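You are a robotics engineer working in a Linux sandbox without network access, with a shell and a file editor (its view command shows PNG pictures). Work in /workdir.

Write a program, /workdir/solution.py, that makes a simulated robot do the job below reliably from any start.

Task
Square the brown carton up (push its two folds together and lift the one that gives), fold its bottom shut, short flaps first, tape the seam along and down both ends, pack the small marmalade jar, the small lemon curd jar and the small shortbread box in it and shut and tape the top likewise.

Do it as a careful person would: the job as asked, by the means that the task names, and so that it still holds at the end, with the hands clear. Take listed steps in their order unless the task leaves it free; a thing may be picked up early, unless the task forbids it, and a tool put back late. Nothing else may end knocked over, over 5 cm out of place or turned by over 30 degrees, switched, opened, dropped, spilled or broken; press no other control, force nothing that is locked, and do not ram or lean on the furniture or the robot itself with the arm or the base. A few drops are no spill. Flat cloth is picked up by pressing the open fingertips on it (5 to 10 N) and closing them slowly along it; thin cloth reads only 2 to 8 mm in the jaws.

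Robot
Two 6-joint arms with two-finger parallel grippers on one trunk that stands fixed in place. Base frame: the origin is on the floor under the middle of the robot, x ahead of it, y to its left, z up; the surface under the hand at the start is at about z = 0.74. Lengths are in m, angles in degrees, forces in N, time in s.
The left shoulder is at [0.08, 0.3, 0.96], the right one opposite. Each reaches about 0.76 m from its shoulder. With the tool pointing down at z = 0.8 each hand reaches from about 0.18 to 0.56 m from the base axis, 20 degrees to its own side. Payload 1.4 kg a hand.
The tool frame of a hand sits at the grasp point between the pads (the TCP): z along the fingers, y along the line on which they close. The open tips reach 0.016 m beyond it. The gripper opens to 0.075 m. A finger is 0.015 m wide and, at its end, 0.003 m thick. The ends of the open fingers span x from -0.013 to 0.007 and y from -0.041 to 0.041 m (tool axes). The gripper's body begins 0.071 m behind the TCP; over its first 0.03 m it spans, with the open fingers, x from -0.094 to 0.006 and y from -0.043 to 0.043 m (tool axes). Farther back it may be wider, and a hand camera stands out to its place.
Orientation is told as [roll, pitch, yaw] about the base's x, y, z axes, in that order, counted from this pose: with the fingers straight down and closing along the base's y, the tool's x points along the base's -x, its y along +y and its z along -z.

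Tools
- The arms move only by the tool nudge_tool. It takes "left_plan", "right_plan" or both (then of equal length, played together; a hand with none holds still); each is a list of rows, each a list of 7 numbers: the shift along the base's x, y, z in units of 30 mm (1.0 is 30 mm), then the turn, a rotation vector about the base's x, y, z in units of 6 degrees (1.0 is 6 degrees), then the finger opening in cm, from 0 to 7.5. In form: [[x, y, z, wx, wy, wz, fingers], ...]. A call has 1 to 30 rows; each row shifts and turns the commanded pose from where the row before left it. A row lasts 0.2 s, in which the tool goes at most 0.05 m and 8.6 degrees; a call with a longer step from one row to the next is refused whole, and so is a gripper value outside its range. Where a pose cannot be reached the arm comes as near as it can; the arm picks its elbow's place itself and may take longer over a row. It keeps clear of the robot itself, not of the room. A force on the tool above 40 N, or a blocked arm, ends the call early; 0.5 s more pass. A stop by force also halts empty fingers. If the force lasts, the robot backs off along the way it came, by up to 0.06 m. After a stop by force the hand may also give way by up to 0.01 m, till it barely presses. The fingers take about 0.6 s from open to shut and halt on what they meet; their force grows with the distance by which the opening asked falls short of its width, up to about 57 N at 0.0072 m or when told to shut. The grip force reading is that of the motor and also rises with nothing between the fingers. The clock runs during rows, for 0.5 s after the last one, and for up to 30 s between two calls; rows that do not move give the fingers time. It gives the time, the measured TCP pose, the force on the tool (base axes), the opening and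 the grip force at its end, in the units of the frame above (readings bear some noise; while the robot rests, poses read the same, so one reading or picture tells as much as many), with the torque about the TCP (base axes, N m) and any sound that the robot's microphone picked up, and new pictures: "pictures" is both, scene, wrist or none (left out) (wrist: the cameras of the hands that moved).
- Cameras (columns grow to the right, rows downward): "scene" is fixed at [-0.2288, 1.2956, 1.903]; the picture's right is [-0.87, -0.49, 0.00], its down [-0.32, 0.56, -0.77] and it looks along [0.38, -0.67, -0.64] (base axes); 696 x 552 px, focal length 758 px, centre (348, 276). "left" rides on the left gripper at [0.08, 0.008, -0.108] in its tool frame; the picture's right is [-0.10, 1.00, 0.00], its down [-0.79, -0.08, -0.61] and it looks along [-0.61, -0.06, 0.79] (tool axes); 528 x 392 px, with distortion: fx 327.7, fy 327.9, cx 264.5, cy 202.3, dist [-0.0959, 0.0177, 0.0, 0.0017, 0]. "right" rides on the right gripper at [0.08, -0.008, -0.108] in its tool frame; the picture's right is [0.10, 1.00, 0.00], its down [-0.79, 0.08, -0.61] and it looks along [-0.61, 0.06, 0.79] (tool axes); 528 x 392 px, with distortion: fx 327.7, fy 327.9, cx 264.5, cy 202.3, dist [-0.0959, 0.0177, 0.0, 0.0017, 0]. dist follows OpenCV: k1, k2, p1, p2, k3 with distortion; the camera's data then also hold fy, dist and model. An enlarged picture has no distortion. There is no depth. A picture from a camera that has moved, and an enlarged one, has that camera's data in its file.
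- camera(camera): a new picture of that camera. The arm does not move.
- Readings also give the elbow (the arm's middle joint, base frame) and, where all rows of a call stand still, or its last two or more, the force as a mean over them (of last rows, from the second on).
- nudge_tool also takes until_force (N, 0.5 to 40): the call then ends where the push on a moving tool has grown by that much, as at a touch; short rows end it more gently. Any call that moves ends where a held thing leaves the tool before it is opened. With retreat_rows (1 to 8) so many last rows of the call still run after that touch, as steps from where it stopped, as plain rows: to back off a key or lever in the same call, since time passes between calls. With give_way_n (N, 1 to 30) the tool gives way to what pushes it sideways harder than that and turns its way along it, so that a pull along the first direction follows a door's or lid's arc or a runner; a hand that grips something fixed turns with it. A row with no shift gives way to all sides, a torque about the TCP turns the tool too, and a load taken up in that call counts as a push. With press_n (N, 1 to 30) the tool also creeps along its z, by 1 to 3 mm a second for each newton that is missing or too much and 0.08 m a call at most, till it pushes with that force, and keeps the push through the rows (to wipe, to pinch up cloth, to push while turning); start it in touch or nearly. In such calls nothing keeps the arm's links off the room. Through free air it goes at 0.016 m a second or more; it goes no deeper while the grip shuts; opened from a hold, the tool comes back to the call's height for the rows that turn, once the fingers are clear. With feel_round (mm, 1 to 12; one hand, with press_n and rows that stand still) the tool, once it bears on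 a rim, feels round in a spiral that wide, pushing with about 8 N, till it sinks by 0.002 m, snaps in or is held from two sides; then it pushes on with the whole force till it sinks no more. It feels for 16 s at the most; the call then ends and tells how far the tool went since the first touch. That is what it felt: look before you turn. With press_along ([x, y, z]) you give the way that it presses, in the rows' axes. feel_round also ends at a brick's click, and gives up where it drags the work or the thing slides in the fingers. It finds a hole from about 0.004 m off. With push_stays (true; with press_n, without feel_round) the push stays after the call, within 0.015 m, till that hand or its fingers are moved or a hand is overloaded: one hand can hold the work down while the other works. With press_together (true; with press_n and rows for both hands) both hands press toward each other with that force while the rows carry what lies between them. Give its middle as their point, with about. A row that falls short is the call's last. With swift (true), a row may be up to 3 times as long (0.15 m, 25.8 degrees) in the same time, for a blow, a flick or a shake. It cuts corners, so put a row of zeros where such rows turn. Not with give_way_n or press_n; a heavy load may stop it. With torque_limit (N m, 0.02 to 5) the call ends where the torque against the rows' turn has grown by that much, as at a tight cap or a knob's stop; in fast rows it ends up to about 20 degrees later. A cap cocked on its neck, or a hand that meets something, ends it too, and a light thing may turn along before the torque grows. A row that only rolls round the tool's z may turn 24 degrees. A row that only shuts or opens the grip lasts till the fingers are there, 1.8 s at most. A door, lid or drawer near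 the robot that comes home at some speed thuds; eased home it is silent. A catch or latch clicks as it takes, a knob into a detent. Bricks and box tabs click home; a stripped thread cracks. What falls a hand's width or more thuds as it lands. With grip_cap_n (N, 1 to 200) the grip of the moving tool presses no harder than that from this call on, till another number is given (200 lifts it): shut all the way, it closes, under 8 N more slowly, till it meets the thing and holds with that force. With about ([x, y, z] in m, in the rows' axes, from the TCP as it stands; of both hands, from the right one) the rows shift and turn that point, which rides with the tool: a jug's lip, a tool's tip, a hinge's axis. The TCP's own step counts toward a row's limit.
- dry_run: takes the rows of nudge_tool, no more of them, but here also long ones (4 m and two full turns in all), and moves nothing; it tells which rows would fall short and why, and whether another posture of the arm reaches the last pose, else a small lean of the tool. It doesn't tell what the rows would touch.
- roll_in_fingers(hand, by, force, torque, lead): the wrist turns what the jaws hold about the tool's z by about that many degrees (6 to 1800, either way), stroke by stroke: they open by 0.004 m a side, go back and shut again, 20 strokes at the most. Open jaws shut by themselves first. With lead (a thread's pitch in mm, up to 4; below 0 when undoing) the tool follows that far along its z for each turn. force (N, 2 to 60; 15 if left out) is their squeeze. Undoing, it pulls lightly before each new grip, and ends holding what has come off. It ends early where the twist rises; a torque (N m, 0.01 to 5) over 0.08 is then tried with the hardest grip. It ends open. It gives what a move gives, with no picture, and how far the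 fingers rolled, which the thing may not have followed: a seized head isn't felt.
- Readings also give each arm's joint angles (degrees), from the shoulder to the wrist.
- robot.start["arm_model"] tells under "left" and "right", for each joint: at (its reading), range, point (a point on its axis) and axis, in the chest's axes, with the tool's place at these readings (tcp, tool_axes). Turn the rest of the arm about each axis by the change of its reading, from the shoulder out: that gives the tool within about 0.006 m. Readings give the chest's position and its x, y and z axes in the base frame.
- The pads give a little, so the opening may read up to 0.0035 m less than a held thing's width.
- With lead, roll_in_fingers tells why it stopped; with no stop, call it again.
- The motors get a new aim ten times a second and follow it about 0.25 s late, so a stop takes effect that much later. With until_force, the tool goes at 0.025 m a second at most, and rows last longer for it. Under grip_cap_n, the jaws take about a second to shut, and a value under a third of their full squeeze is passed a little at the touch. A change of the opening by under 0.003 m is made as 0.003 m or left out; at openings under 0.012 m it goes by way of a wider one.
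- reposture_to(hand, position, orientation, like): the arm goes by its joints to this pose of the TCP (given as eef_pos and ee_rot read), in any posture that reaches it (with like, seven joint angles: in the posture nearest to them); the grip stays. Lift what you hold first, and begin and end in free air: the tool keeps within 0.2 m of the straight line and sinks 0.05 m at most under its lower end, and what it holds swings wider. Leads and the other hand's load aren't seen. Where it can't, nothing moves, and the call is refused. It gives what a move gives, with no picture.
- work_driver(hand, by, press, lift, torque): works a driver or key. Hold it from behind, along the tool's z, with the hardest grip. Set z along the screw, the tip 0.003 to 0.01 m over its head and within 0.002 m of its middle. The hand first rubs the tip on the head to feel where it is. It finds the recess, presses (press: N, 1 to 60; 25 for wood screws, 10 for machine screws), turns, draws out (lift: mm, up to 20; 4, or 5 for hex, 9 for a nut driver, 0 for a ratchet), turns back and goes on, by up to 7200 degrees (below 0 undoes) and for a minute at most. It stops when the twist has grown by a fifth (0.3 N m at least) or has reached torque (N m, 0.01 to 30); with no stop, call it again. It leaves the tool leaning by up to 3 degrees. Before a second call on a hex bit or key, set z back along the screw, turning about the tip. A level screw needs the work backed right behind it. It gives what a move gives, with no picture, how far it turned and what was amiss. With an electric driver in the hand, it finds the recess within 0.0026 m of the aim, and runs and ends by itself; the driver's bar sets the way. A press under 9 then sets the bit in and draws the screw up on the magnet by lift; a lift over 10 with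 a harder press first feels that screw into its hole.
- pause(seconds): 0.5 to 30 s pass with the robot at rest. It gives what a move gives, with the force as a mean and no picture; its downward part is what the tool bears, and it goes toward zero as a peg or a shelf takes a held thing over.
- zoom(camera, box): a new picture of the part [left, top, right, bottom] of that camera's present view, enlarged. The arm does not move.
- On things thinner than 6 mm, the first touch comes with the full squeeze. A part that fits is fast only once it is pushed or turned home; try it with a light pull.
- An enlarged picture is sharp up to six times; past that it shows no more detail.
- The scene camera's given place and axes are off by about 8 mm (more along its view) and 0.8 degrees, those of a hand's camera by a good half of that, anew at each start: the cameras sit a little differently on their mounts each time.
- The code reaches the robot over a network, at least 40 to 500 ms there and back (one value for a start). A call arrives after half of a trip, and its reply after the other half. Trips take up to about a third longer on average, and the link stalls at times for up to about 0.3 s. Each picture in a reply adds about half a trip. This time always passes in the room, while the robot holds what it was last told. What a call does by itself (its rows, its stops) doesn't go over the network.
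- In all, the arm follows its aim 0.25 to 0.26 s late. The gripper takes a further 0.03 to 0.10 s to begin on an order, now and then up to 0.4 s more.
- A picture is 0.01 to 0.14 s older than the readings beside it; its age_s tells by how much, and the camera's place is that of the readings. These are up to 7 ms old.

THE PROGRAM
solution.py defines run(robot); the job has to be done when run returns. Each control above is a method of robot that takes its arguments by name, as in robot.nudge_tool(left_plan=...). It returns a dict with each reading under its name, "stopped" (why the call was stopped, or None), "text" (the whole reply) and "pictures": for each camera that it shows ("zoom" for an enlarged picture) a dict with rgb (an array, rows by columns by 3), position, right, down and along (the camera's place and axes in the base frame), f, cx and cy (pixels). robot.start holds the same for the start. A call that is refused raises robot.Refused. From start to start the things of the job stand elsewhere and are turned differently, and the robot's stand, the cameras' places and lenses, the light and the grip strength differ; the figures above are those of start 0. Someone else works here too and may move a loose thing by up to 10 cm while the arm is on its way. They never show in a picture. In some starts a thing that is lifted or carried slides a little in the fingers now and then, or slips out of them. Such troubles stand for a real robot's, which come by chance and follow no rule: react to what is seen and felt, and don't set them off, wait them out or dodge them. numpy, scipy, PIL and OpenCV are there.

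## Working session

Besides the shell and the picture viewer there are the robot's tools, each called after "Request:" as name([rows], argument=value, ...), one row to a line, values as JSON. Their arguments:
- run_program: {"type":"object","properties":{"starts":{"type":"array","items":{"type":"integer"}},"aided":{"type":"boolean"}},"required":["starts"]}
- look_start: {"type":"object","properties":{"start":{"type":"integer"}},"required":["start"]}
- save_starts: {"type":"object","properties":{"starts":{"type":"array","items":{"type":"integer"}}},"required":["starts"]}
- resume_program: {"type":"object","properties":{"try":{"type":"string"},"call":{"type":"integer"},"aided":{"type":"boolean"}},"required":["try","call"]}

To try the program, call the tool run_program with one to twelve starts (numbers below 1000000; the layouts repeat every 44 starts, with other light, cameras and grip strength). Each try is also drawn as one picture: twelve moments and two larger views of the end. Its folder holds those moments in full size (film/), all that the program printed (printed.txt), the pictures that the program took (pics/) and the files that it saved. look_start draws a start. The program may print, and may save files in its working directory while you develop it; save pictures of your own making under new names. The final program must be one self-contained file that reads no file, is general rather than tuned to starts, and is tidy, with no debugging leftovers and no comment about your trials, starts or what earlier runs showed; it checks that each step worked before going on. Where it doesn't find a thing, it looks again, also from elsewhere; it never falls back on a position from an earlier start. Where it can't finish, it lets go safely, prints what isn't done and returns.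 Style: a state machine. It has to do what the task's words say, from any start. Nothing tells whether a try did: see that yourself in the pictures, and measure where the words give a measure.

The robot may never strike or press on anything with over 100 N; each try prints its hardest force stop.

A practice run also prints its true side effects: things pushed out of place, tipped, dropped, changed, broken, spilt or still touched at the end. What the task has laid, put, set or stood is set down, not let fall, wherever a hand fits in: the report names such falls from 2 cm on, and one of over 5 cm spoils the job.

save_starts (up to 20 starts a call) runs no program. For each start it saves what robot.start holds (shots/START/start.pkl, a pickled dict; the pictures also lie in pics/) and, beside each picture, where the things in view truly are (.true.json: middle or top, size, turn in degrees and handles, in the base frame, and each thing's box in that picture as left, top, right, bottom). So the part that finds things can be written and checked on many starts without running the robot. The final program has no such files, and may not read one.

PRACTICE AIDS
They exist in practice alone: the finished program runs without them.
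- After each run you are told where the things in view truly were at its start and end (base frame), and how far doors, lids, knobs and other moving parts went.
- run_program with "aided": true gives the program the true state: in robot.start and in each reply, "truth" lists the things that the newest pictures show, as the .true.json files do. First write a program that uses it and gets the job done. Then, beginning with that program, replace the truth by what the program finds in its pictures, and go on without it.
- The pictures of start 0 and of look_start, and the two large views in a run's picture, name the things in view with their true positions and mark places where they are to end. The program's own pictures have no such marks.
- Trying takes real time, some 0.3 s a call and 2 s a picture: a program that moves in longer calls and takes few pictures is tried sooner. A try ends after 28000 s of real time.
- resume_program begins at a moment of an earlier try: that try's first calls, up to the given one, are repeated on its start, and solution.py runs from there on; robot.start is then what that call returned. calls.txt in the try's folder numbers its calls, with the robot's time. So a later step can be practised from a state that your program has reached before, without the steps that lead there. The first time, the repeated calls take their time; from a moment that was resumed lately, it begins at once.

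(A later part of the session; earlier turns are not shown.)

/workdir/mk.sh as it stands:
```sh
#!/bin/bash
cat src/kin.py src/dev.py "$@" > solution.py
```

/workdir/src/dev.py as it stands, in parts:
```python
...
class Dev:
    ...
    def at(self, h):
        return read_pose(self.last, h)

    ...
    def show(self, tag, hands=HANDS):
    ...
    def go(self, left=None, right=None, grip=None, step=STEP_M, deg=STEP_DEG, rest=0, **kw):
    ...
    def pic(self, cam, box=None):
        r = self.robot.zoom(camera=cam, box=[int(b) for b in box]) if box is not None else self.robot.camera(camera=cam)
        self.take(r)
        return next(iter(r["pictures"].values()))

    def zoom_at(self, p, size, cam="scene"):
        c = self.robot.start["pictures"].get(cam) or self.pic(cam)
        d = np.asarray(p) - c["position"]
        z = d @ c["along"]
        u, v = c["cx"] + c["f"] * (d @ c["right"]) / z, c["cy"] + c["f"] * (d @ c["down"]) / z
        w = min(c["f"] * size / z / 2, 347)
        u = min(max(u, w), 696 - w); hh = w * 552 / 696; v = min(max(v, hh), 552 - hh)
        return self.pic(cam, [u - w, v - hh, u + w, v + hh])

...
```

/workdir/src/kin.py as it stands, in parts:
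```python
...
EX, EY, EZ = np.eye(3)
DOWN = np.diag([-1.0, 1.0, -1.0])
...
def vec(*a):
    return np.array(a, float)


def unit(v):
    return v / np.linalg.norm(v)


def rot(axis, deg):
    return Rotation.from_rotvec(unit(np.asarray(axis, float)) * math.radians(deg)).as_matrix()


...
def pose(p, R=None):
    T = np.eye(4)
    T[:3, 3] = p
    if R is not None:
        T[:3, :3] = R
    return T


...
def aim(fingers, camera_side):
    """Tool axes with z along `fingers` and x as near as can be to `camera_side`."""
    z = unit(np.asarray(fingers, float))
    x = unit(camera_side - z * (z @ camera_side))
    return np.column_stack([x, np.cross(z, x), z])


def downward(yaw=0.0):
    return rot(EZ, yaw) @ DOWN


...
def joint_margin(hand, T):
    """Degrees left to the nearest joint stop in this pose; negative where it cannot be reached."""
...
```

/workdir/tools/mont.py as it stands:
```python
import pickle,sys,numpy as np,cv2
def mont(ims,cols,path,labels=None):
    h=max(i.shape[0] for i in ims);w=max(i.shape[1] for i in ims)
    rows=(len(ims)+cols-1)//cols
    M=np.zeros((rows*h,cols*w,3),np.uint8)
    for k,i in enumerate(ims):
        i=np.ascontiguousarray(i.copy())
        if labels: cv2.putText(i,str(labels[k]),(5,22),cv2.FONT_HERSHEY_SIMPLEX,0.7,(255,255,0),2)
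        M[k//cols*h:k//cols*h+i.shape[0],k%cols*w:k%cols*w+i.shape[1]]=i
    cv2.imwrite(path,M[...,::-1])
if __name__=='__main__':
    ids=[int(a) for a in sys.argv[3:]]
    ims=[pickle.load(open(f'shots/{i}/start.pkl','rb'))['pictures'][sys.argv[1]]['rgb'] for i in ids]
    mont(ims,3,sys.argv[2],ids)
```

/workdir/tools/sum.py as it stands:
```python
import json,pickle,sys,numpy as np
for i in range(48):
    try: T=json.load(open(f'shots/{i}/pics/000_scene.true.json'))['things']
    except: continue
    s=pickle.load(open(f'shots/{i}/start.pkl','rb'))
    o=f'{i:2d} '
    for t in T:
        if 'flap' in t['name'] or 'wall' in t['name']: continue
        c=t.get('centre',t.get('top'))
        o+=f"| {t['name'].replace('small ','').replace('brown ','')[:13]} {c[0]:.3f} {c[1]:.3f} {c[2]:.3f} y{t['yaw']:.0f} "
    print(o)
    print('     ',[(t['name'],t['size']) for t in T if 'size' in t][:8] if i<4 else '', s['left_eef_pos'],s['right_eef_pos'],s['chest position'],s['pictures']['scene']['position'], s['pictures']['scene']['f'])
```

Request:
run_program(starts=[1], aided=true)

```text
start 1: the program ran to its end; ended at 24 s after 20 calls; force stops 0; side effects: none; picture: runs/005_start1/film.png
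truly, at the start (base frame, m): brown carton middle [0.401, -0.012, 0.742], turned -84.0 degrees; small marmalade jar middle [0.409, 0.287, 0.771], turned -55.0 degrees; brown carton inside top [0.362, -0.016, 0.813], turned -84.0 degrees; small lemon curd jar middle [0.566, 0.194, 0.771], turned -45.0 degrees; small shortbread box middle [0.426, -0.307, 0.76], turned 155.0 degrees; brown carton back bottom flap middle [0.335, -0.159, 0.751], turned to 0.0 degrees (shut 90.0, open 0.0); brown carton back wall middle [0.416, -0.151, 0.751], turned to 178.0 degrees (shut 90.0, open 0.0); brown carton front bottom flap middle [0.32, -0.02, 0.742], turned to 0.0 degrees (shut 90.0, open 0.0); brown carton left bottom flap middle [0.321, 0.01, 0.748], turned to 0.0 degrees (shut 90.0, open 0.0); brown carton left wall middle [0.398, 0.018, 0.748], turned to 2.0 degrees (shut 90.0, open 0.0); brown carton back top flap middle [0.497, -0.142, 0.751], turned to 0.0 degrees (shut 90.0, open 0.0); brown carton front top flap middle [0.482, -0.003, 0.742], turned to 0.0 degrees (shut 90.0, open 0.0); brown carton left top flap middle [0.475, 0.026, 0.748], turned to 0.0 degrees (shut 90.0, open 0.0); red tape gun middle [0.443, -0.441, 0.769], turned 3.0 degrees
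truly, at the end (base frame, m): brown carton middle [0.401, -0.012, 0.742], turned -84.0 degrees; small marmalade jar middle [0.409, 0.287, 0.771], turned -55.0 degrees; brown carton inside top [0.362, -0.016, 0.813], turned -84.0 degrees; small lemon curd jar middle [0.566, 0.194, 0.771], turned -45.0 degrees; small shortbread box middle [0.426, -0.307, 0.76], turned 155.0 degrees; red tape gun middle [0.443, -0.441, 0.769], turned 3.0 degrees; brown carton right bottom flap middle [0.342, -0.189, 0.744], turned to -0.0 degrees (shut 90.0, open 0.0)
truly, parts that move: brown carton back bottom flap turns from 90 (shut) to 0 (open) degrees: 0 at the start, 0 to 0 on the way, 0 at the end; brown carton back wall turns from 90 (shut) to 0 (open) degrees: 178 at the start, 178 to 178 on the way, 178 at the end; brown carton front bottom flap turns from 90 (shut) to 0 (open) degrees: 0 at the start, 0 to 0 on the way, 0 at the end; brown carton left bottom flap turns from 90 (shut) to 0 (open) degrees: 0 at the start, 0 to 0 on the way, 0 at the end; brown carton left wall turns from 90 (shut) to 0 (open) degrees: 2 at the start, 2 to 2 on the way, 2 at the end; brown carton back top flap turns from 90 (shut) to 0 (open) degrees: 0 at the start, 0 to 0 on the way, 0 at the end; brown carton front top flap turns from 90 (shut) to 0 (open) degrees: 0 at the start, 0 to 0 on the way, 0 at the end; brown carton left top flap turns from 90 (shut) to 0 (open) degrees: 0 at the start, 0 to 0 on the way, 0 at the end
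start t=0.0 l p=[0.2586 0.4697 1.0204] rot=[-0.5, 0.1, 0.9] err_mm=[0. 0. 0.] derr=[0. 0. 0.] F=[0.4, -1.1, 0.7] w=0.0749
start t=0.0 r p=[ 0.3068 -0.1294  0.9591] rot=[1.0, -0.3, 0.7] err_mm=[0. 0. 0.] derr=[0. 0. 0.] F=[0.1, -0.5, 0.2] w=0.0749
zero t=1.2 r p=[ 0.3069 -0.1293  0.9591] rot=[1.0, -0.4, 0.7] err_mm=[0.1 0.1 0. ] derr=[ 0.  -0.1  0. ] F=[0.5, 0.1, 0.7] w=0.0749
zero t=2.4 r p=[ 0.3069 -0.1293  0.9591] rot=[1.0, -0.4, 0.7] err_mm=[0.1 0.1 0. ] derr=[ 0.  -0.1  0. ] F=[0.4, 0.1, -0.7] w=0.0749
up t=3.4 r p=[ 0.3081 -0.1747  0.9808] rot=[0.8, 0.0, -0.4] err_mm=[ 1.3  4.7 -8.3] derr=[-0.2  0.3 -1.1] F=[-0.3, 1.3, -2.7] w=0.0749
dn t=4.5 r p=[ 0.3024 -0.1352  0.9658] rot=[0.9, -0.1, 1.8] err_mm=[-4.4 -5.8  6.7] derr=[-0.1  0.2  1.1] F=[-1.3, -1.2, 0.5] w=0.0749
up t=5.5 r p=[ 0.3103 -0.1798  0.9802] rot=[0.7, 0.1, -0.5] err_mm=[ 3.5 -0.4 -8.9] derr=[-0.3  0.4 -1.2] F=[0.0, 1.0, -2.5] w=0.0749
dn t=6.5 r p=[ 0.3022 -0.137   0.9649] rot=[0.7, 0.3, 1.8] err_mm=[-4.6 -7.6  5.8] derr=[-0.3  0.6  1.1] F=[-2.0, -2.9, 0.5] w=0.0749
up t=7.5 r p=[ 0.3103 -0.1784  0.9777] rot=[0.6, 0.5, -0.4] err_mm=[  3.5   1.  -11.4] derr=[-0.4  0.8 -1.1] F=[-0.7, 0.5, -3.9] w=0.0749
dn t=8.5 r p=[ 0.3033 -0.1358  0.9654] rot=[0.9, -0.2, 1.8] err_mm=[-3.5 -6.4  6.3] derr=[-0.1  0.1  1.1] F=[-1.3, -1.8, 0.8] w=0.0749
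{'name': 'red tape gun', 'centre': [0.443, -0.441, 0.769], 'size': [0.307, 0.125, 0.058], 'yaw': 3.0, 'tilt': 0, 'foot_top_z': [0.74, 0.798], 'handles': [[0.35, -0.462, 0.769]]}
6.847705775243753
v t=11.9 r p=[ 0.4618 -0.4399  0.9234] rot=[-0.1, -1.4, -0.5] err_mm=[1.8 0.1 3.4] derr=[-0.1 -1.4 -0.5] F=[-14.2, 4.7, -4.4] w=0.0749
5.7957399597311365
v t=13.4 r p=[ 0.5053 -0.4455  0.873 ] rot=[-0.2, -1.7, 0.4] err_mm=[ 5.3 -5.5  3. ] derr=[-0.2 -1.7  0.4] F=[-15.0, 4.7, -4.2] w=0.0749
19.93863378235254
v t=16.3 r p=[ 0.4914 -0.3621  0.8485] rot=[-2.1, 2.0, -68.0] err_mm=[ -8.6  -2.1 -11.5] derr=[1.1 2.7 2. ] F=[13.9, -4.5, -1.1] w=0.0749
11.501581873454143
v t=20.9 r p=[ 0.4938 -0.5336  0.8474] rot=[2.3, -0.3, 67.8] err_mm=[ -6.2   6.4 -12.6] derr=[ 1.1  2.  -2.2] F=[16.6, -6.4, 0.7] w=0.0749
```

```bash
cd /workdir; cat > tools/m.py <<'E'
#!/usr/bin/env python3
# usage: m.py run cols scale pattern...   -> view/m.png
import sys,glob,cv2,os
sys.path.insert(0,'/workdir/tools')
from mont import mont
run=sys.argv[1]
d=sorted(glob.glob(f'/workdir/runs/{run}*'))[-1] if run!='last' else sorted(glob.glob('/workdir/runs/*'),key=os.path.getmtime)[-1]
cols=int(sys.argv[2]);sc=float(sys.argv[3])
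fs=[]
for p in sys.argv[4:]:
    fs+=sorted(glob.glob(f'{d}/{p}.png' if '/' in p else f'{d}/pics/{p}.png'))
ims=[cv2.resize(cv2.imread(f)[...,::-1],None,fx=sc,fy=sc,interpolation=cv2.INTER_AREA if sc<1 else cv2.INTER_CUBIC) for f in fs]
mont(ims,cols,'/workdir/view/m.png',[os.path.basename(f)[:-4] for f in fs]);print(d,len(fs))
E
chmod +x tools/m.py; ls runs/005_start1/pics/*.png; tools/m.py 005 3 0.9 '*zoom'
```

```text
runs/005_start1/pics/000_left.png
runs/005_start1/pics/000_right.png
runs/005_start1/pics/000_scene.png
runs/005_start1/pics/011_right.png
runs/005_start1/pics/013_zoom.png
runs/005_start1/pics/014_right.png
runs/005_start1/pics/015_zoom.png
runs/005_start1/pics/016_right.png
runs/005_start1/pics/017_zoom.png
runs/005_start1/pics/018_right.png
runs/005_start1/pics/020_zoom.png
runs/005_start1/pics/022_zoom.png
runs/005_start1/pics/023_zoom.png
/workdir/runs/005_start1 6
```

View /workdir/view/m.png

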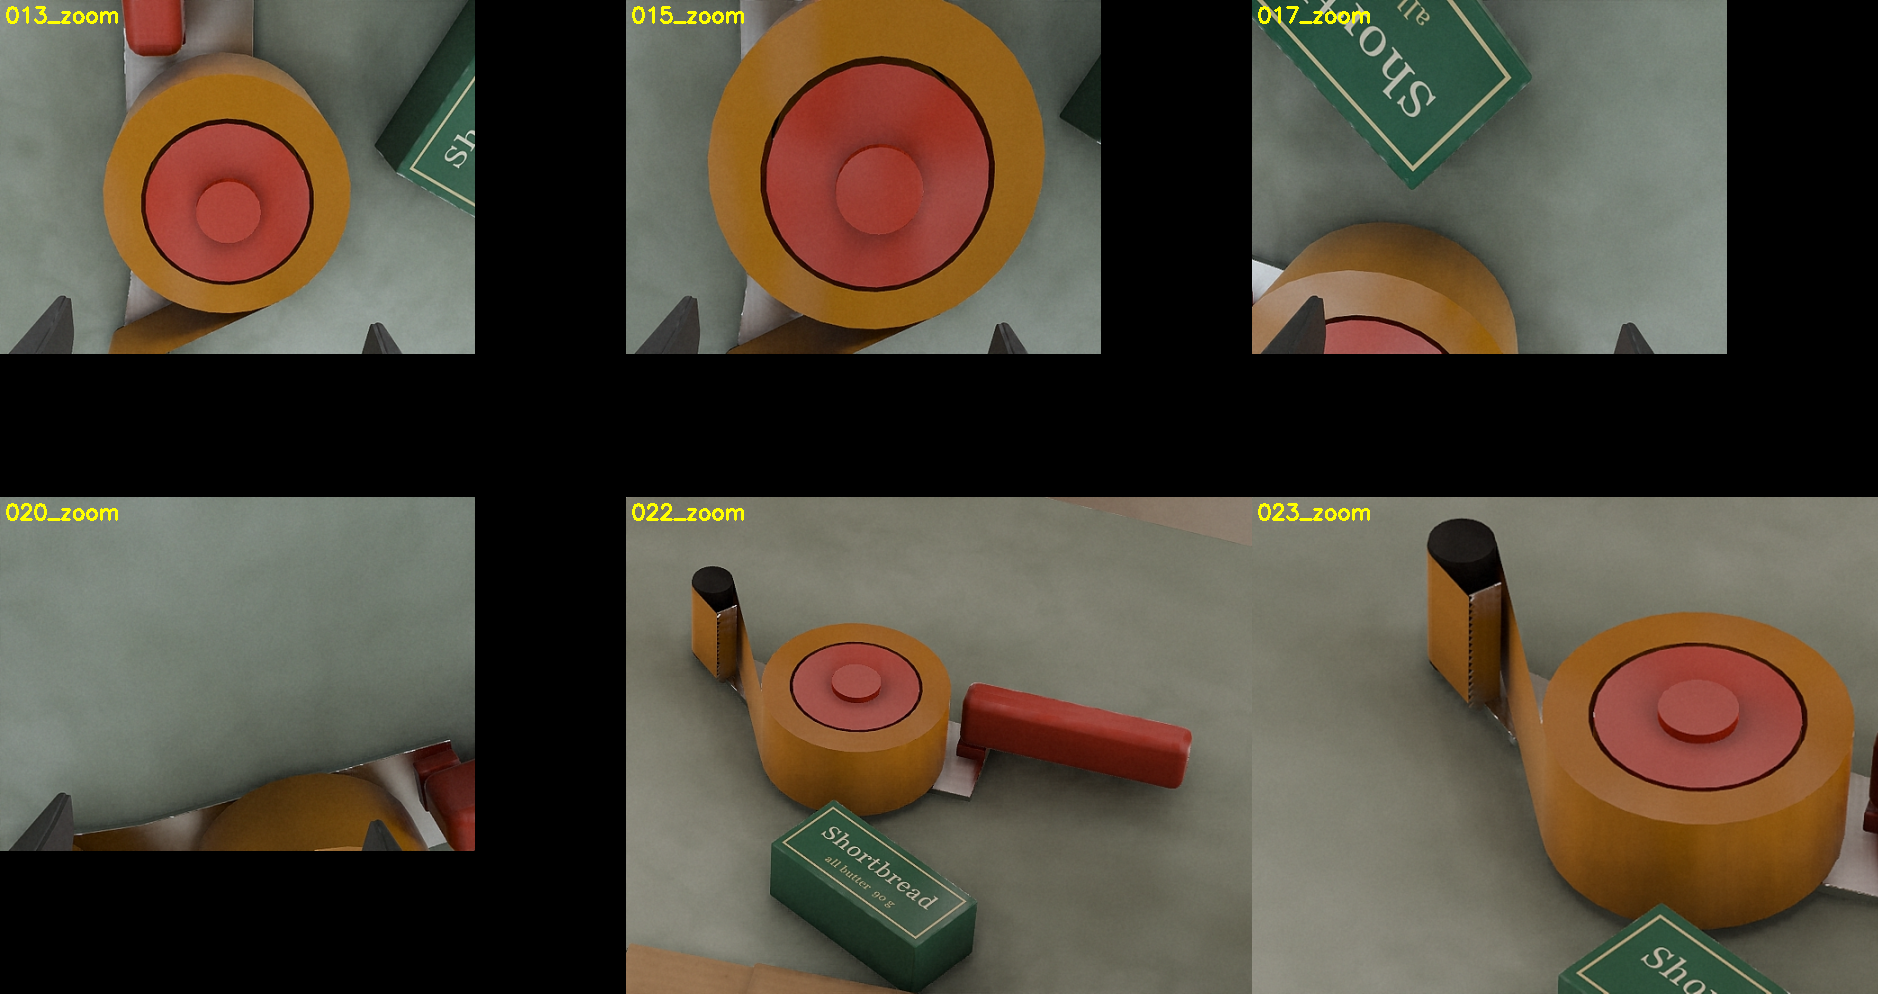

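```bash
cd /workdir; cat > exp/e2.py <<'E'
def run(robot):
    d=Dev(robot)
    d.go(right=pose(vec(0.25,-0.1,1.0),downward(0)),pictures='scene')
    g=d.truth['red tape gun']; print(g)
    c=np.array(g['centre']); ax=rot(EZ,g['yaw'])@EX
    d.zoom_at(c,0.38)
    d.zoom_at(c+ax*0.12,0.14)
    ay=np.cross(EZ,ax)
    # hand camera straight above, tool pitched so that the camera looks down
    for off,yaw,pitch,z in ((0.02,0,-0,0.95),(0.13,0,-15,0.90),(0.17,0,-15,0.86)):
        R=rot(EZ,g['yaw']+yaw)@rot(EY,pitch)@DOWN
        T=pose(c+ax*(off+0.05)-ay*0.02,R); T[2,3]=z
        print(joint_margin('right',T))
        d.go(right=T,pictures='wrist'); d.show('v',['right'])
    d.pic('right',[160,0,400,180])
    d.go(right=pose(vec(0.3,-0.3,1.0),downward(0)))
E
./mk.sh exp/e2.py
```

```text
(no output)
```

Request:
run_program(starts=[42], aided=true)

```text
start 42: the program ran to its end; ended at 11 s after 8 calls; force stops 0; side effects: none; picture: runs/006_start42/film.png
truly, at the start (base frame, m): small marmalade jar middle [0.276, 0.18, 0.771], turned 59.0 degrees; brown carton inside top [0.354, 0.001, 0.813], turned -174.0 degrees; small lemon curd jar middle [0.42, 0.161, 0.771], turned -120.0 degrees; small shortbread box middle [0.261, -0.284, 0.76], turned 50.0 degrees; brown carton left top flap middle [0.396, -0.113, 0.748], turned to 0.0 degrees (shut 90.0, open 0.0); brown carton front top flap middle [0.366, -0.119, 0.742], turned to 0.0 degrees (shut 90.0, open 0.0); brown carton back top flap middle [0.227, -0.133, 0.751], turned to 0.0 degrees (shut 90.0, open 0.0); brown carton left wall middle [0.388, -0.036, 0.748], turned to 2.0 degrees (shut 90.0, open 0.0); brown carton back wall middle [0.219, -0.052, 0.751], turned to 178.0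 degrees (shut 90.0, open 0.0); brown carton left bottom flap middle [0.38, 0.042, 0.748], turned to 0.0 degrees (shut 90.0, open 0.0); brown carton front bottom flap middle [0.35, 0.042, 0.742], turned to 0.0 degrees (shut 90.0, open 0.0); brown carton back bottom flap middle [0.211, 0.029, 0.751], turned to 0.0 degrees (shut 90.0, open 0.0); carton leaflet middle [0.628, 0.016, 0.873], turned -85.0 degrees; red tape gun middle [0.304, -0.479, 0.769], turned -4.0 degrees
truly, at the end (base frame, m): small marmalade jar middle [0.276, 0.18, 0.771], turned 59.0 degrees; brown carton inside top [0.354, 0.001, 0.813], turned -174.0 degrees; small lemon curd jar middle [0.42, 0.161, 0.771], turned -120.0 degrees; small shortbread box middle [0.261, -0.284, 0.76], turned 50.0 degrees; red tape gun middle [0.304, -0.479, 0.769], turned -4.0 degrees; brown carton back top flap middle [0.227, -0.133, 0.751], turned to 0.0 degrees (shut 90.0, open 0.0); brown carton front top flap middle [0.366, -0.119, 0.742], turned to 0.0 degrees (shut 90.0, open 0.0); brown carton left top flap middle [0.396, -0.113, 0.748], turned to 0.0 degrees (shut 90.0, open 0.0); brown carton back wall middle [0.219, -0.052, 0.751], turned to 178.0 degrees (shut 90.0, open 0.0); brown carton left wall middle [0.388, -0.036, 0.748], turned to 2.0 degrees (shut 90.0, open 0.0); brown carton back bottom flap middle [0.211, 0.029, 0.751], turned to 0.0 degrees (shut 90.0, open 0.0); brown carton left bottom flap middle [0.38, 0.042, 0.748], turned to 0.0 degrees (shut 90.0, open 0.0); brown carton front bottom flap middle [0.35, 0.042, 0.742], turned to 0.0 degrees (shut 90.0, open 0.0)
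truly, parts that move: brown carton left top flap turns from 90 (shut) to 0 (open) degrees: 0 at the start, 0 to 0 on the way, 0 at the end; brown carton front top flap turns from 90 (shut) to 0 (open) degrees: 0 at the start, 0 to 0 on the way, 0 at the end; brown carton back top flap turns from 90 (shut) to 0 (open) degrees: 0 at the start, 0 to 0 on the way, 0 at the end; brown carton left wall turns from 90 (shut) to 0 (open) degrees: 2 at the start, 2 to 2 on the way, 2 at the end; brown carton back wall turns from 90 (shut) to 0 (open) degrees: 178 at the start, 178 to 178 on the way, 178 at the end; brown carton left bottom flap turns from 90 (shut) to 0 (open) degrees: 0 at the start, 0 to 0 on the way, 0 at the end; brown carton front bottom flap turns from 90 (shut) to 0 (open) degrees: 0 at the start, 0 to 0 on the way, 0 at the end; brown carton back bottom flap turns from 90 (shut) to 0 (open) degrees: 0 at the start, 0 to 0 on the way, 0 at the end
{'name': 'red tape gun', 'centre': [0.304, -0.479, 0.769], 'size': [0.307, 0.125, 0.058], 'yaw': -4.0, 'tilt': 0, 'foot_top_z': [0.74, 0.798], 'handles': [[0.21, -0.49, 0.769]]}
10.282571652510072
v t=5.2 r p=[ 0.3733 -0.504   0.9502] rot=[-1.0, -1.5, -5.6] err_mm=[ 0.9 -0.2  0.2] derr=[-1.1 -1.4 -1.6] F=[-9.5, 5.2, -4.0] w=0.075
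27.356278360263637
v t=6.8 r p=[ 0.4675 -0.5134  0.9005] rot=[-0.4, -12.3, -3.5] err_mm=[-14.7  -1.9   0.5] derr=[-0.2  2.7  0.4] F=[-12.5, 6.4, -2.3] w=0.075
23.771361746633623
v t=8.2 r p=[ 0.5118 -0.5164  0.8607] rot=[-0.2, -13.5, -3.5] err_mm=[-10.3  -2.1   0.7] derr=[-0.1  1.5  0.5] F=[-14.7, 6.9, -2.9] w=0.075
```

```bash
cd /workdir; tools/m.py last 3 0.95 '00[1-9]_zoom' '01*_zoom' '00[1-9]_right' '01*_right'
```

```text
/workdir/runs/006_start42 6
```

View /workdir/view/m.png

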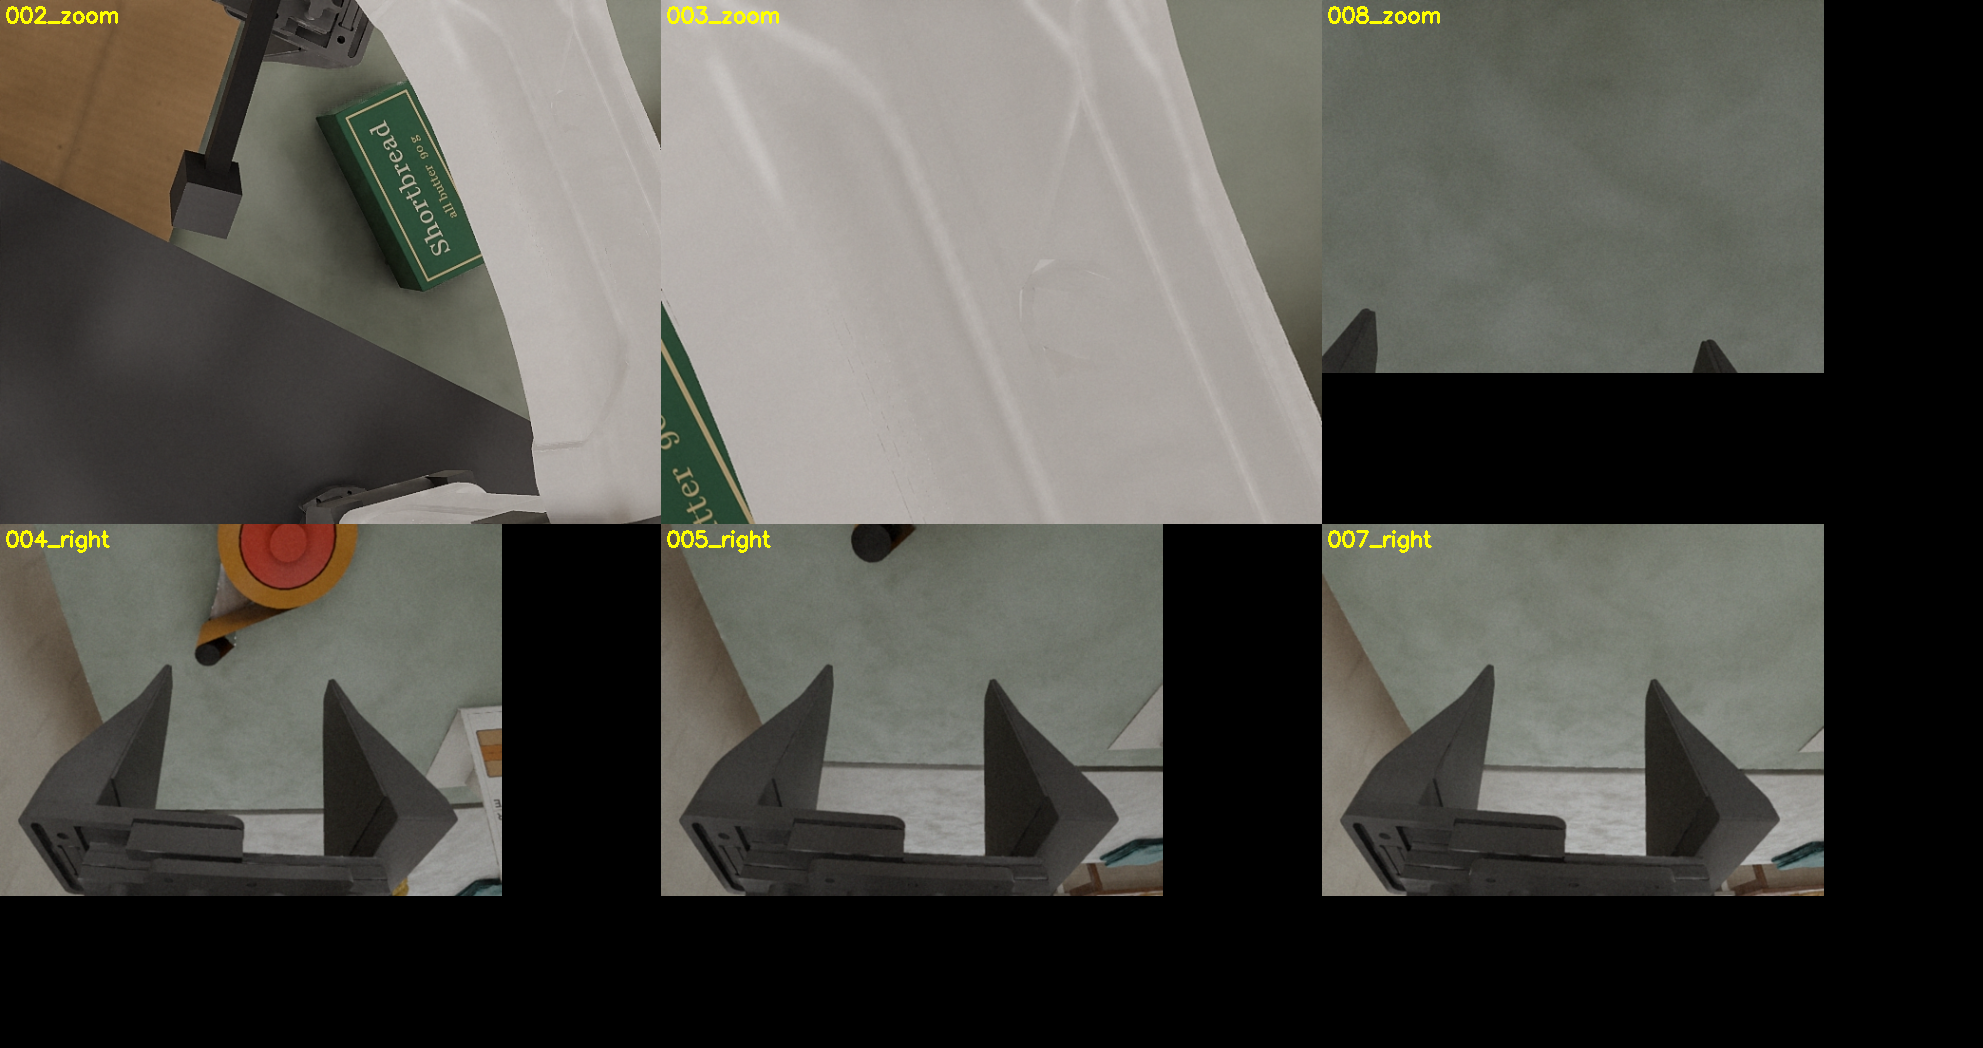

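```bash
cd /workdir; cat >> src/dev.py <<'E'

def save(name, obj):
    pickle.dump(obj, open(name + ".pkl", "wb"))
E
cat > exp/e2.py <<'E'
def run(robot):
    d=Dev(robot)
    d.go(right=pose(vec(0.25,-0.45,1.0),downward(0)),pictures='wrist')
    g=d.truth['red tape gun']; print(g)
    c=np.array(g['centre']); ax=rot(EZ,g['yaw'])@EX
    ay=np.cross(EZ,ax)
    out=[]
    for off,yaw,pitch,z in ((-0.06,0,10,0.95),(0.06,0,10,0.90),(0.13,0,8,0.86)):
        R=rot(EZ,g['yaw']+yaw)@rot(EY,pitch)@DOWN
        T=pose(c+ax*(off+0.05)-ay*0.02,R); T[2,3]=z
        print(joint_margin('right',T))
        r=d.go(right=T,pictures='wrist'); d.show('v',['right'])
    d.pic('right',[160,0,400,180])
    d.go(right=pose(vec(0.3,-0.3,1.0),downward(0)))
E
./mk.sh exp/e2.py
```

```text
(no output)
```

Request:
run_program(starts=[42], aided=true)

```text
start 42: the program ran to its end; ended at 9 s after 6 calls; force stops 0; side effects: none; picture: runs/007_start42/film.png
truly, at the start (base frame, m): small marmalade jar middle [0.276, 0.18, 0.771], turned 59.0 degrees; brown carton inside top [0.354, 0.001, 0.813], turned -174.0 degrees; small lemon curd jar middle [0.42, 0.161, 0.771], turned -120.0 degrees; small shortbread box middle [0.261, -0.284, 0.76], turned 50.0 degrees; brown carton left top flap middle [0.396, -0.113, 0.748], turned to 0.0 degrees (shut 90.0, open 0.0); brown carton front top flap middle [0.366, -0.119, 0.742], turned to 0.0 degrees (shut 90.0, open 0.0); brown carton back top flap middle [0.227, -0.133, 0.751], turned to 0.0 degrees (shut 90.0, open 0.0); brown carton left wall middle [0.388, -0.036, 0.748], turned to 2.0 degrees (shut 90.0, open 0.0); brown carton back wall middle [0.219, -0.052, 0.751], turned to 178.0 degrees (shut 90.0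, open 0.0); brown carton left bottom flap middle [0.38, 0.042, 0.748], turned to 0.0 degrees (shut 90.0, open 0.0); brown carton front bottom flap middle [0.35, 0.042, 0.742], turned to 0.0 degrees (shut 90.0, open 0.0); brown carton back bottom flap middle [0.211, 0.029, 0.751], turned to 0.0 degrees (shut 90.0, open 0.0); carton leaflet middle [0.628, 0.016, 0.873], turned -85.0 degrees; red tape gun middle [0.304, -0.479, 0.769], turned -4.0 degrees
truly, at the end (base frame, m): small marmalade jar middle [0.276, 0.18, 0.771], turned 59.0 degrees; brown carton inside top [0.354, 0.001, 0.813], turned -174.0 degrees; small lemon curd jar middle [0.42, 0.161, 0.771], turned -120.0 degrees; small shortbread box middle [0.261, -0.284, 0.76], turned 50.0 degrees; red tape gun middle [0.304, -0.479, 0.769], turned -4.0 degrees; brown carton back top flap middle [0.227, -0.133, 0.751], turned to 0.0 degrees (shut 90.0, open 0.0); brown carton front top flap middle [0.366, -0.119, 0.742], turned to 0.0 degrees (shut 90.0, open 0.0); brown carton left top flap middle [0.396, -0.113, 0.748], turned to 0.0 degrees (shut 90.0, open 0.0); brown carton back wall middle [0.219, -0.052, 0.751], turned to 178.0 degrees (shut 90.0, open 0.0); brown carton left wall middle [0.388, -0.036, 0.748], turned to 2.0 degrees (shut 90.0, open 0.0); brown carton back bottom flap middle [0.211, 0.029, 0.751], turned to 0.0 degrees (shut 90.0, open 0.0)
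truly, parts that move: brown carton left top flap turns from 90 (shut) to 0 (open) degrees: 0 at the start, 0 to 0 on the way, 0 at the end; brown carton front top flap turns from 90 (shut) to 0 (open) degrees: 0 at the start, 0 to 0 on the way, 0 at the end; brown carton back top flap turns from 90 (shut) to 0 (open) degrees: 0 at the start, 0 to 0 on the way, 0 at the end; brown carton left wall turns from 90 (shut) to 0 (open) degrees: 2 at the start, 2 to 2 on the way, 2 at the end; brown carton back wall turns from 90 (shut) to 0 (open) degrees: 178 at the start, 178 to 178 on the way, 178 at the end; brown carton left bottom flap turns from 90 (shut) to 0 (open) degrees: 0 at the start, 0 to 0 on the way, 0 at the end; brown carton front bottom flap turns from 90 (shut) to 0 (open) degrees: 0 at the start, 0 to 0 on the way, 0 at the end; brown carton back bottom flap turns from 90 (shut) to 0 (open) degrees: 0 at the start, 0 to 0 on the way, 0 at the end
{'name': 'red tape gun', 'centre': [0.304, -0.479, 0.769], 'size': [0.307, 0.125, 0.058], 'yaw': -4.0, 'tilt': 0, 'foot_top_z': [0.74, 0.798], 'handles': [[0.21, -0.49, 0.769]]}
8.127607539433768
v t=3.5 r p=[ 0.2882 -0.4897  0.945 ] rot=[1.9, 10.3, -2.4] err_mm=[-4.4  8.6 -5. ] derr=[1.9 0.2 1.3] F=[-6.3, 5.4, -2.6] w=0.075
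-0.9384576734589416
v t=5.0 r p=[ 0.4184 -0.5141  0.896 ] rot=[-0.9, 7.3, -3.1] err_mm=[ 6.1 -7.5 -4. ] derr=[-1.1 -2.6  1. ] F=[-12.3, 6.2, -3.2] w=0.075
-90.0
v t=6.2 r p=[ 0.4148 -0.5118  0.9002] rot=[-0.5, 8.3, -3.4] err_mm=[-67.4  -0.3  40.2] derr=[-0.5  0.3  0.7] F=[-15.5, 7.4, -3.7] w=0.075
   >> None ['right hand out of reach, approached as far as the arm can: row 1 (row 1: joint 4 at its end (1 is at the shoulder); short by 0.039 m and 1.0 degrees)']
```

```bash
cd /workdir; tools/m.py last 3 1.2 '00[1-9]_zoom' '01*_zoom' '00[1-9]_right' '01*_right'
```

```text
/workdir/runs/007_start42 5
```

View /workdir/view/m.png

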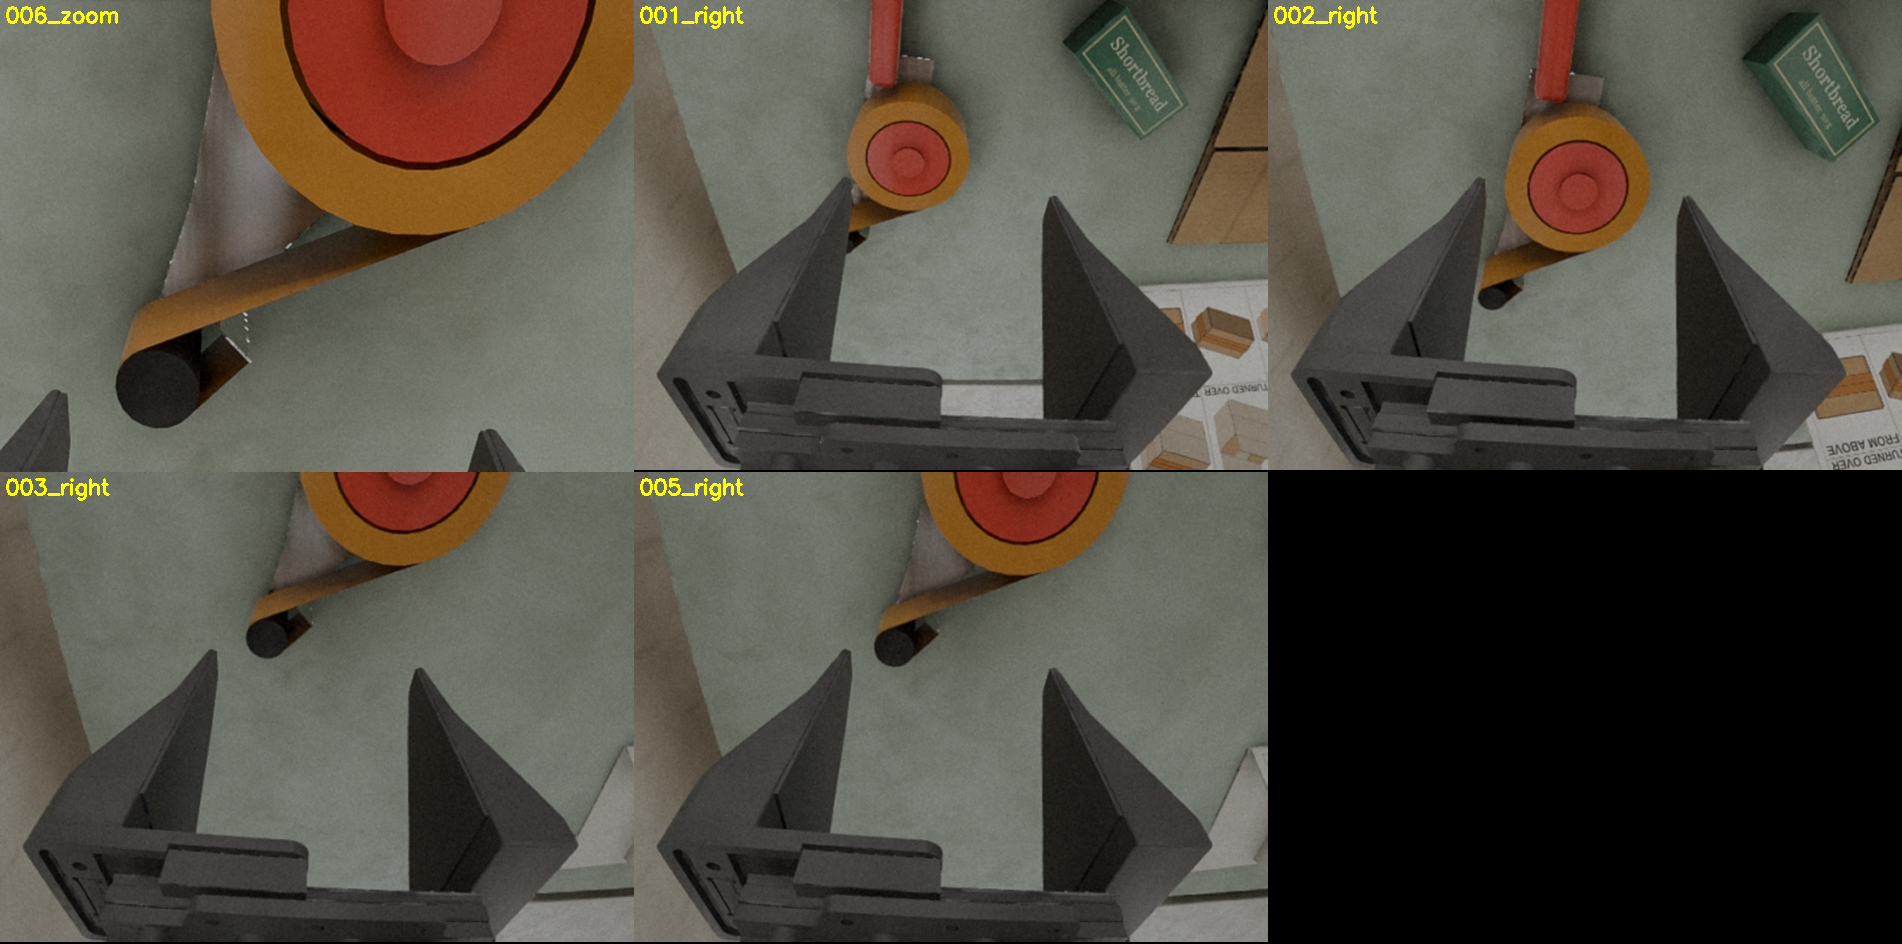

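```bash
cd /workdir; cat > tools/cam.py <<'E'
import json,cv2,numpy as np
def load(path):
    c=json.load(open(path+'.json'));c={k:(np.array(v) if isinstance(v,list) else v) for k,v in c.items()}
    c['rgb']=cv2.imread(path+'.png')[...,::-1];return c
def proj(c,P):
    d=np.asarray(P,float)-c['position'];z=d@c['along'];x=d@c['right']/z;y=d@c['down']/z
    if 'dist' in c:
        k1,k2,p1,p2,k3=c['dist'];r2=x*x+y*y;k=1+k1*r2+k2*r2**2+k3*r2**3
        x,y=x*k+2*p1*x*y+p2*(r2+2*x*x),y*k+p1*(r2+2*y*y)+2*p2*x*y
    return np.stack([c['cx']+c['f']*x,c['cy']+c.get('fy',c['f'])*y],-1)
def rect(c,o,ex,ey,xr,yr,res=0.0005,grid=0.02):
    xs=np.arange(xr[0],xr[1],res);ys=np.arange(yr[1],yr[0],-res)
    P=np.asarray(o)+xs[None,:,None]*ex+ys[:,None,None]*ey
    uv=proj(c,P).astype(np.float32)-0.5
    im=cv2.remap(np.ascontiguousarray(c['rgb']),uv[...,0],uv[...,1],cv2.INTER_CUBIC)
    if grid:
        for x in np.arange(np.ceil(xr[0]/grid)*grid,xr[1],grid):
            u=int(round((x-xr[0])/res));im[::4,min(u,im.shape[1]-1)]=255;cv2.putText(im,f'{x*1000:.0f}',(u+2,12),0,0.4,(255,255,0),1)
        for y in np.arange(np.ceil(yr[0]/grid)*grid,yr[1],grid):
            v=int(round((yr[1]-y)/res));im[min(v,im.shape[0]-1),::4]=255;cv2.putText(im,f'{y*1000:.0f}',(2,v-2),0,0.4,(255,255,0),1)
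    return im
E
cat > /tmp/a.py <<'E'
import sys;sys.path[:0]=['tools','src']
from cam import *;from kin import *;from mont import mont
ax=rot(EZ,-4)@EX;ay=np.cross(EZ,ax)
a=rect(load('runs/007_start42/pics/002_right'),[0.304,-0.479,0.796],ax,ay,(-0.18,0.18),(-0.09,0.09),0.0004)
b=rect(load('runs/007_start42/pics/006_zoom'),[0.304,-0.479,0.796],ax,ay,(-0.18,0.18),(-0.09,0.09),0.0004)
ax=rot(EZ,3)@EX;ay=np.cross(EZ,ax)
c=rect(load('runs/005_start1/pics/022_zoom'),[0.443,-0.441,0.796],ax,ay,(-0.18,0.18),(-0.09,0.09),0.0004)
d=rect(load('runs/005_start1/pics/022_zoom'),[0.443,-0.441,0.742],ax,ay,(-0.18,0.18),(-0.09,0.09),0.0004)
mont([a,b,c,d],2,'view/m.png')
E
python3 /tmp/a.py
```

```text
(no output)
```

View /workdir/view/m.png

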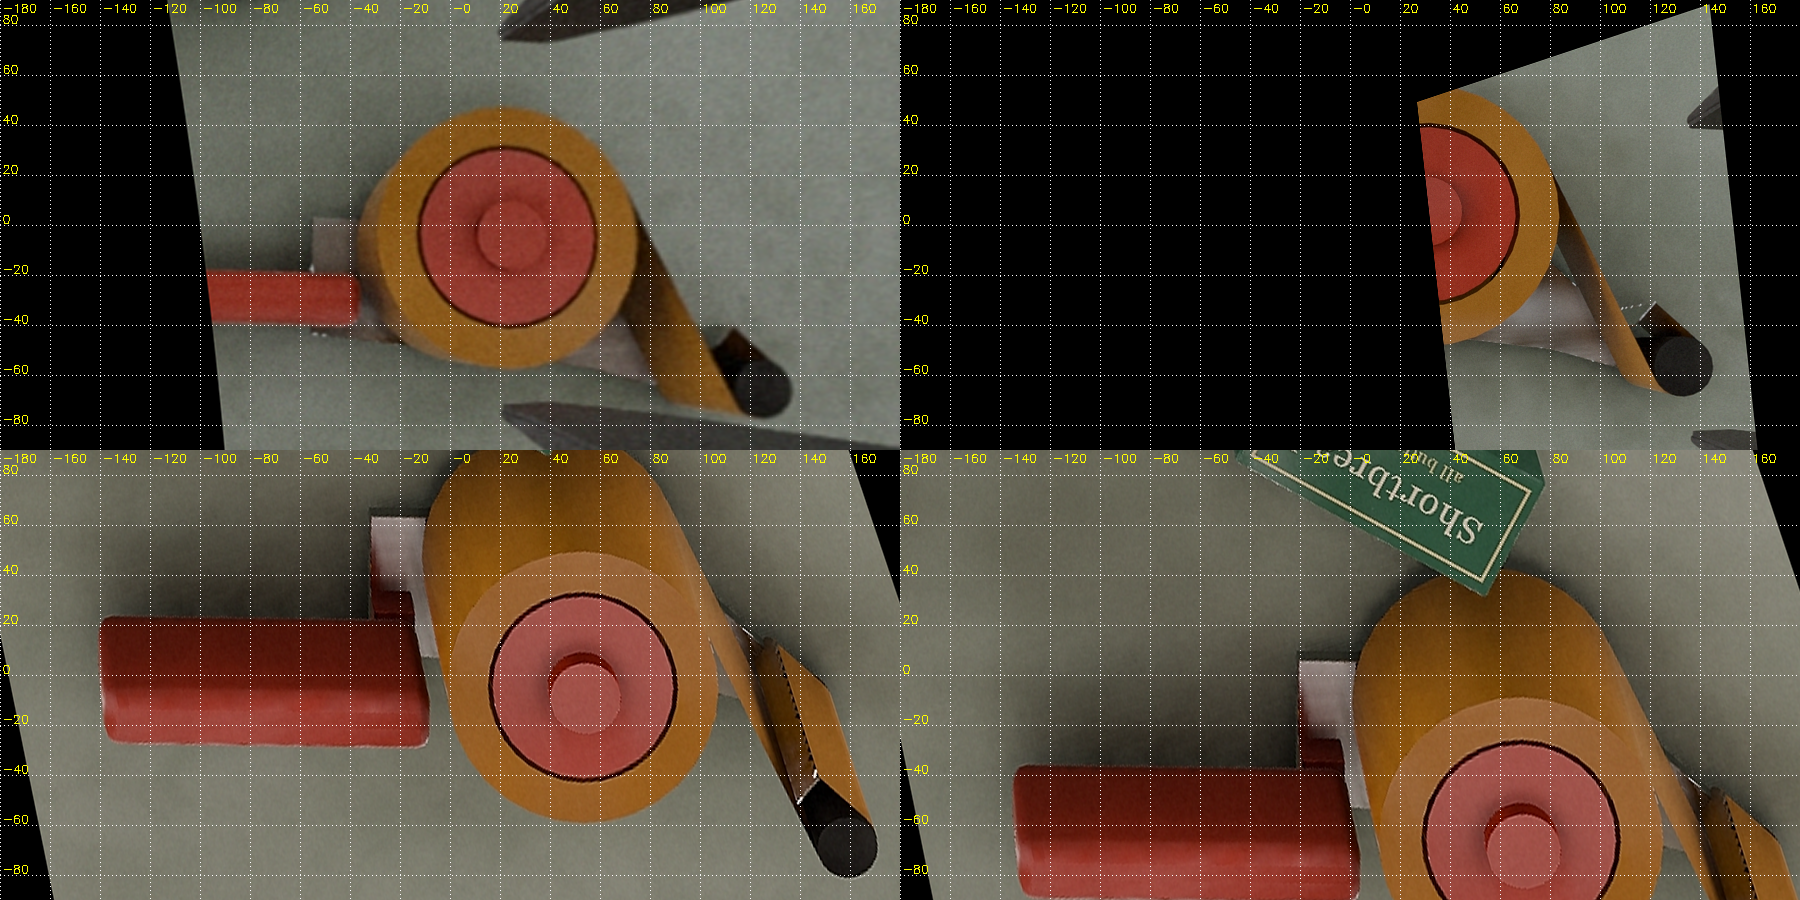

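```bash
cd /workdir
cat > exp/e3.py <<'E'
def run(robot):
    d=Dev(robot)
    cam=robot.start['pictures']['scene']
    p=vec(0.42,0.42,0.93)
    v=unit(p-cam['position']); 
    zt=unit(-EZ-v*(v@-EZ))
    side=np.cross(v,zt)
    for name,x,grip in (('side',side,7.5),('side',side,0),('front',-v,0),('front',-v,7.5)):
        best=max((pose(p,aim(zt,s*x)) for s in (1,-1)),key=lambda T:joint_margin('left',T))
        print(name,joint_margin('left',best))
        d.go(left=best,grip=grip,rest=3); d.show(name,['left'])
        c=d.zoom_at(d.at('left')[:3,3]+d.at('left')[:3,:3]@vec(-0.02,0,-0.08),0.36)
        save(f'{name}{grip}',(d.at('left'),c))
E
./mk.sh exp/e3.py
```

```text
(no output)
```

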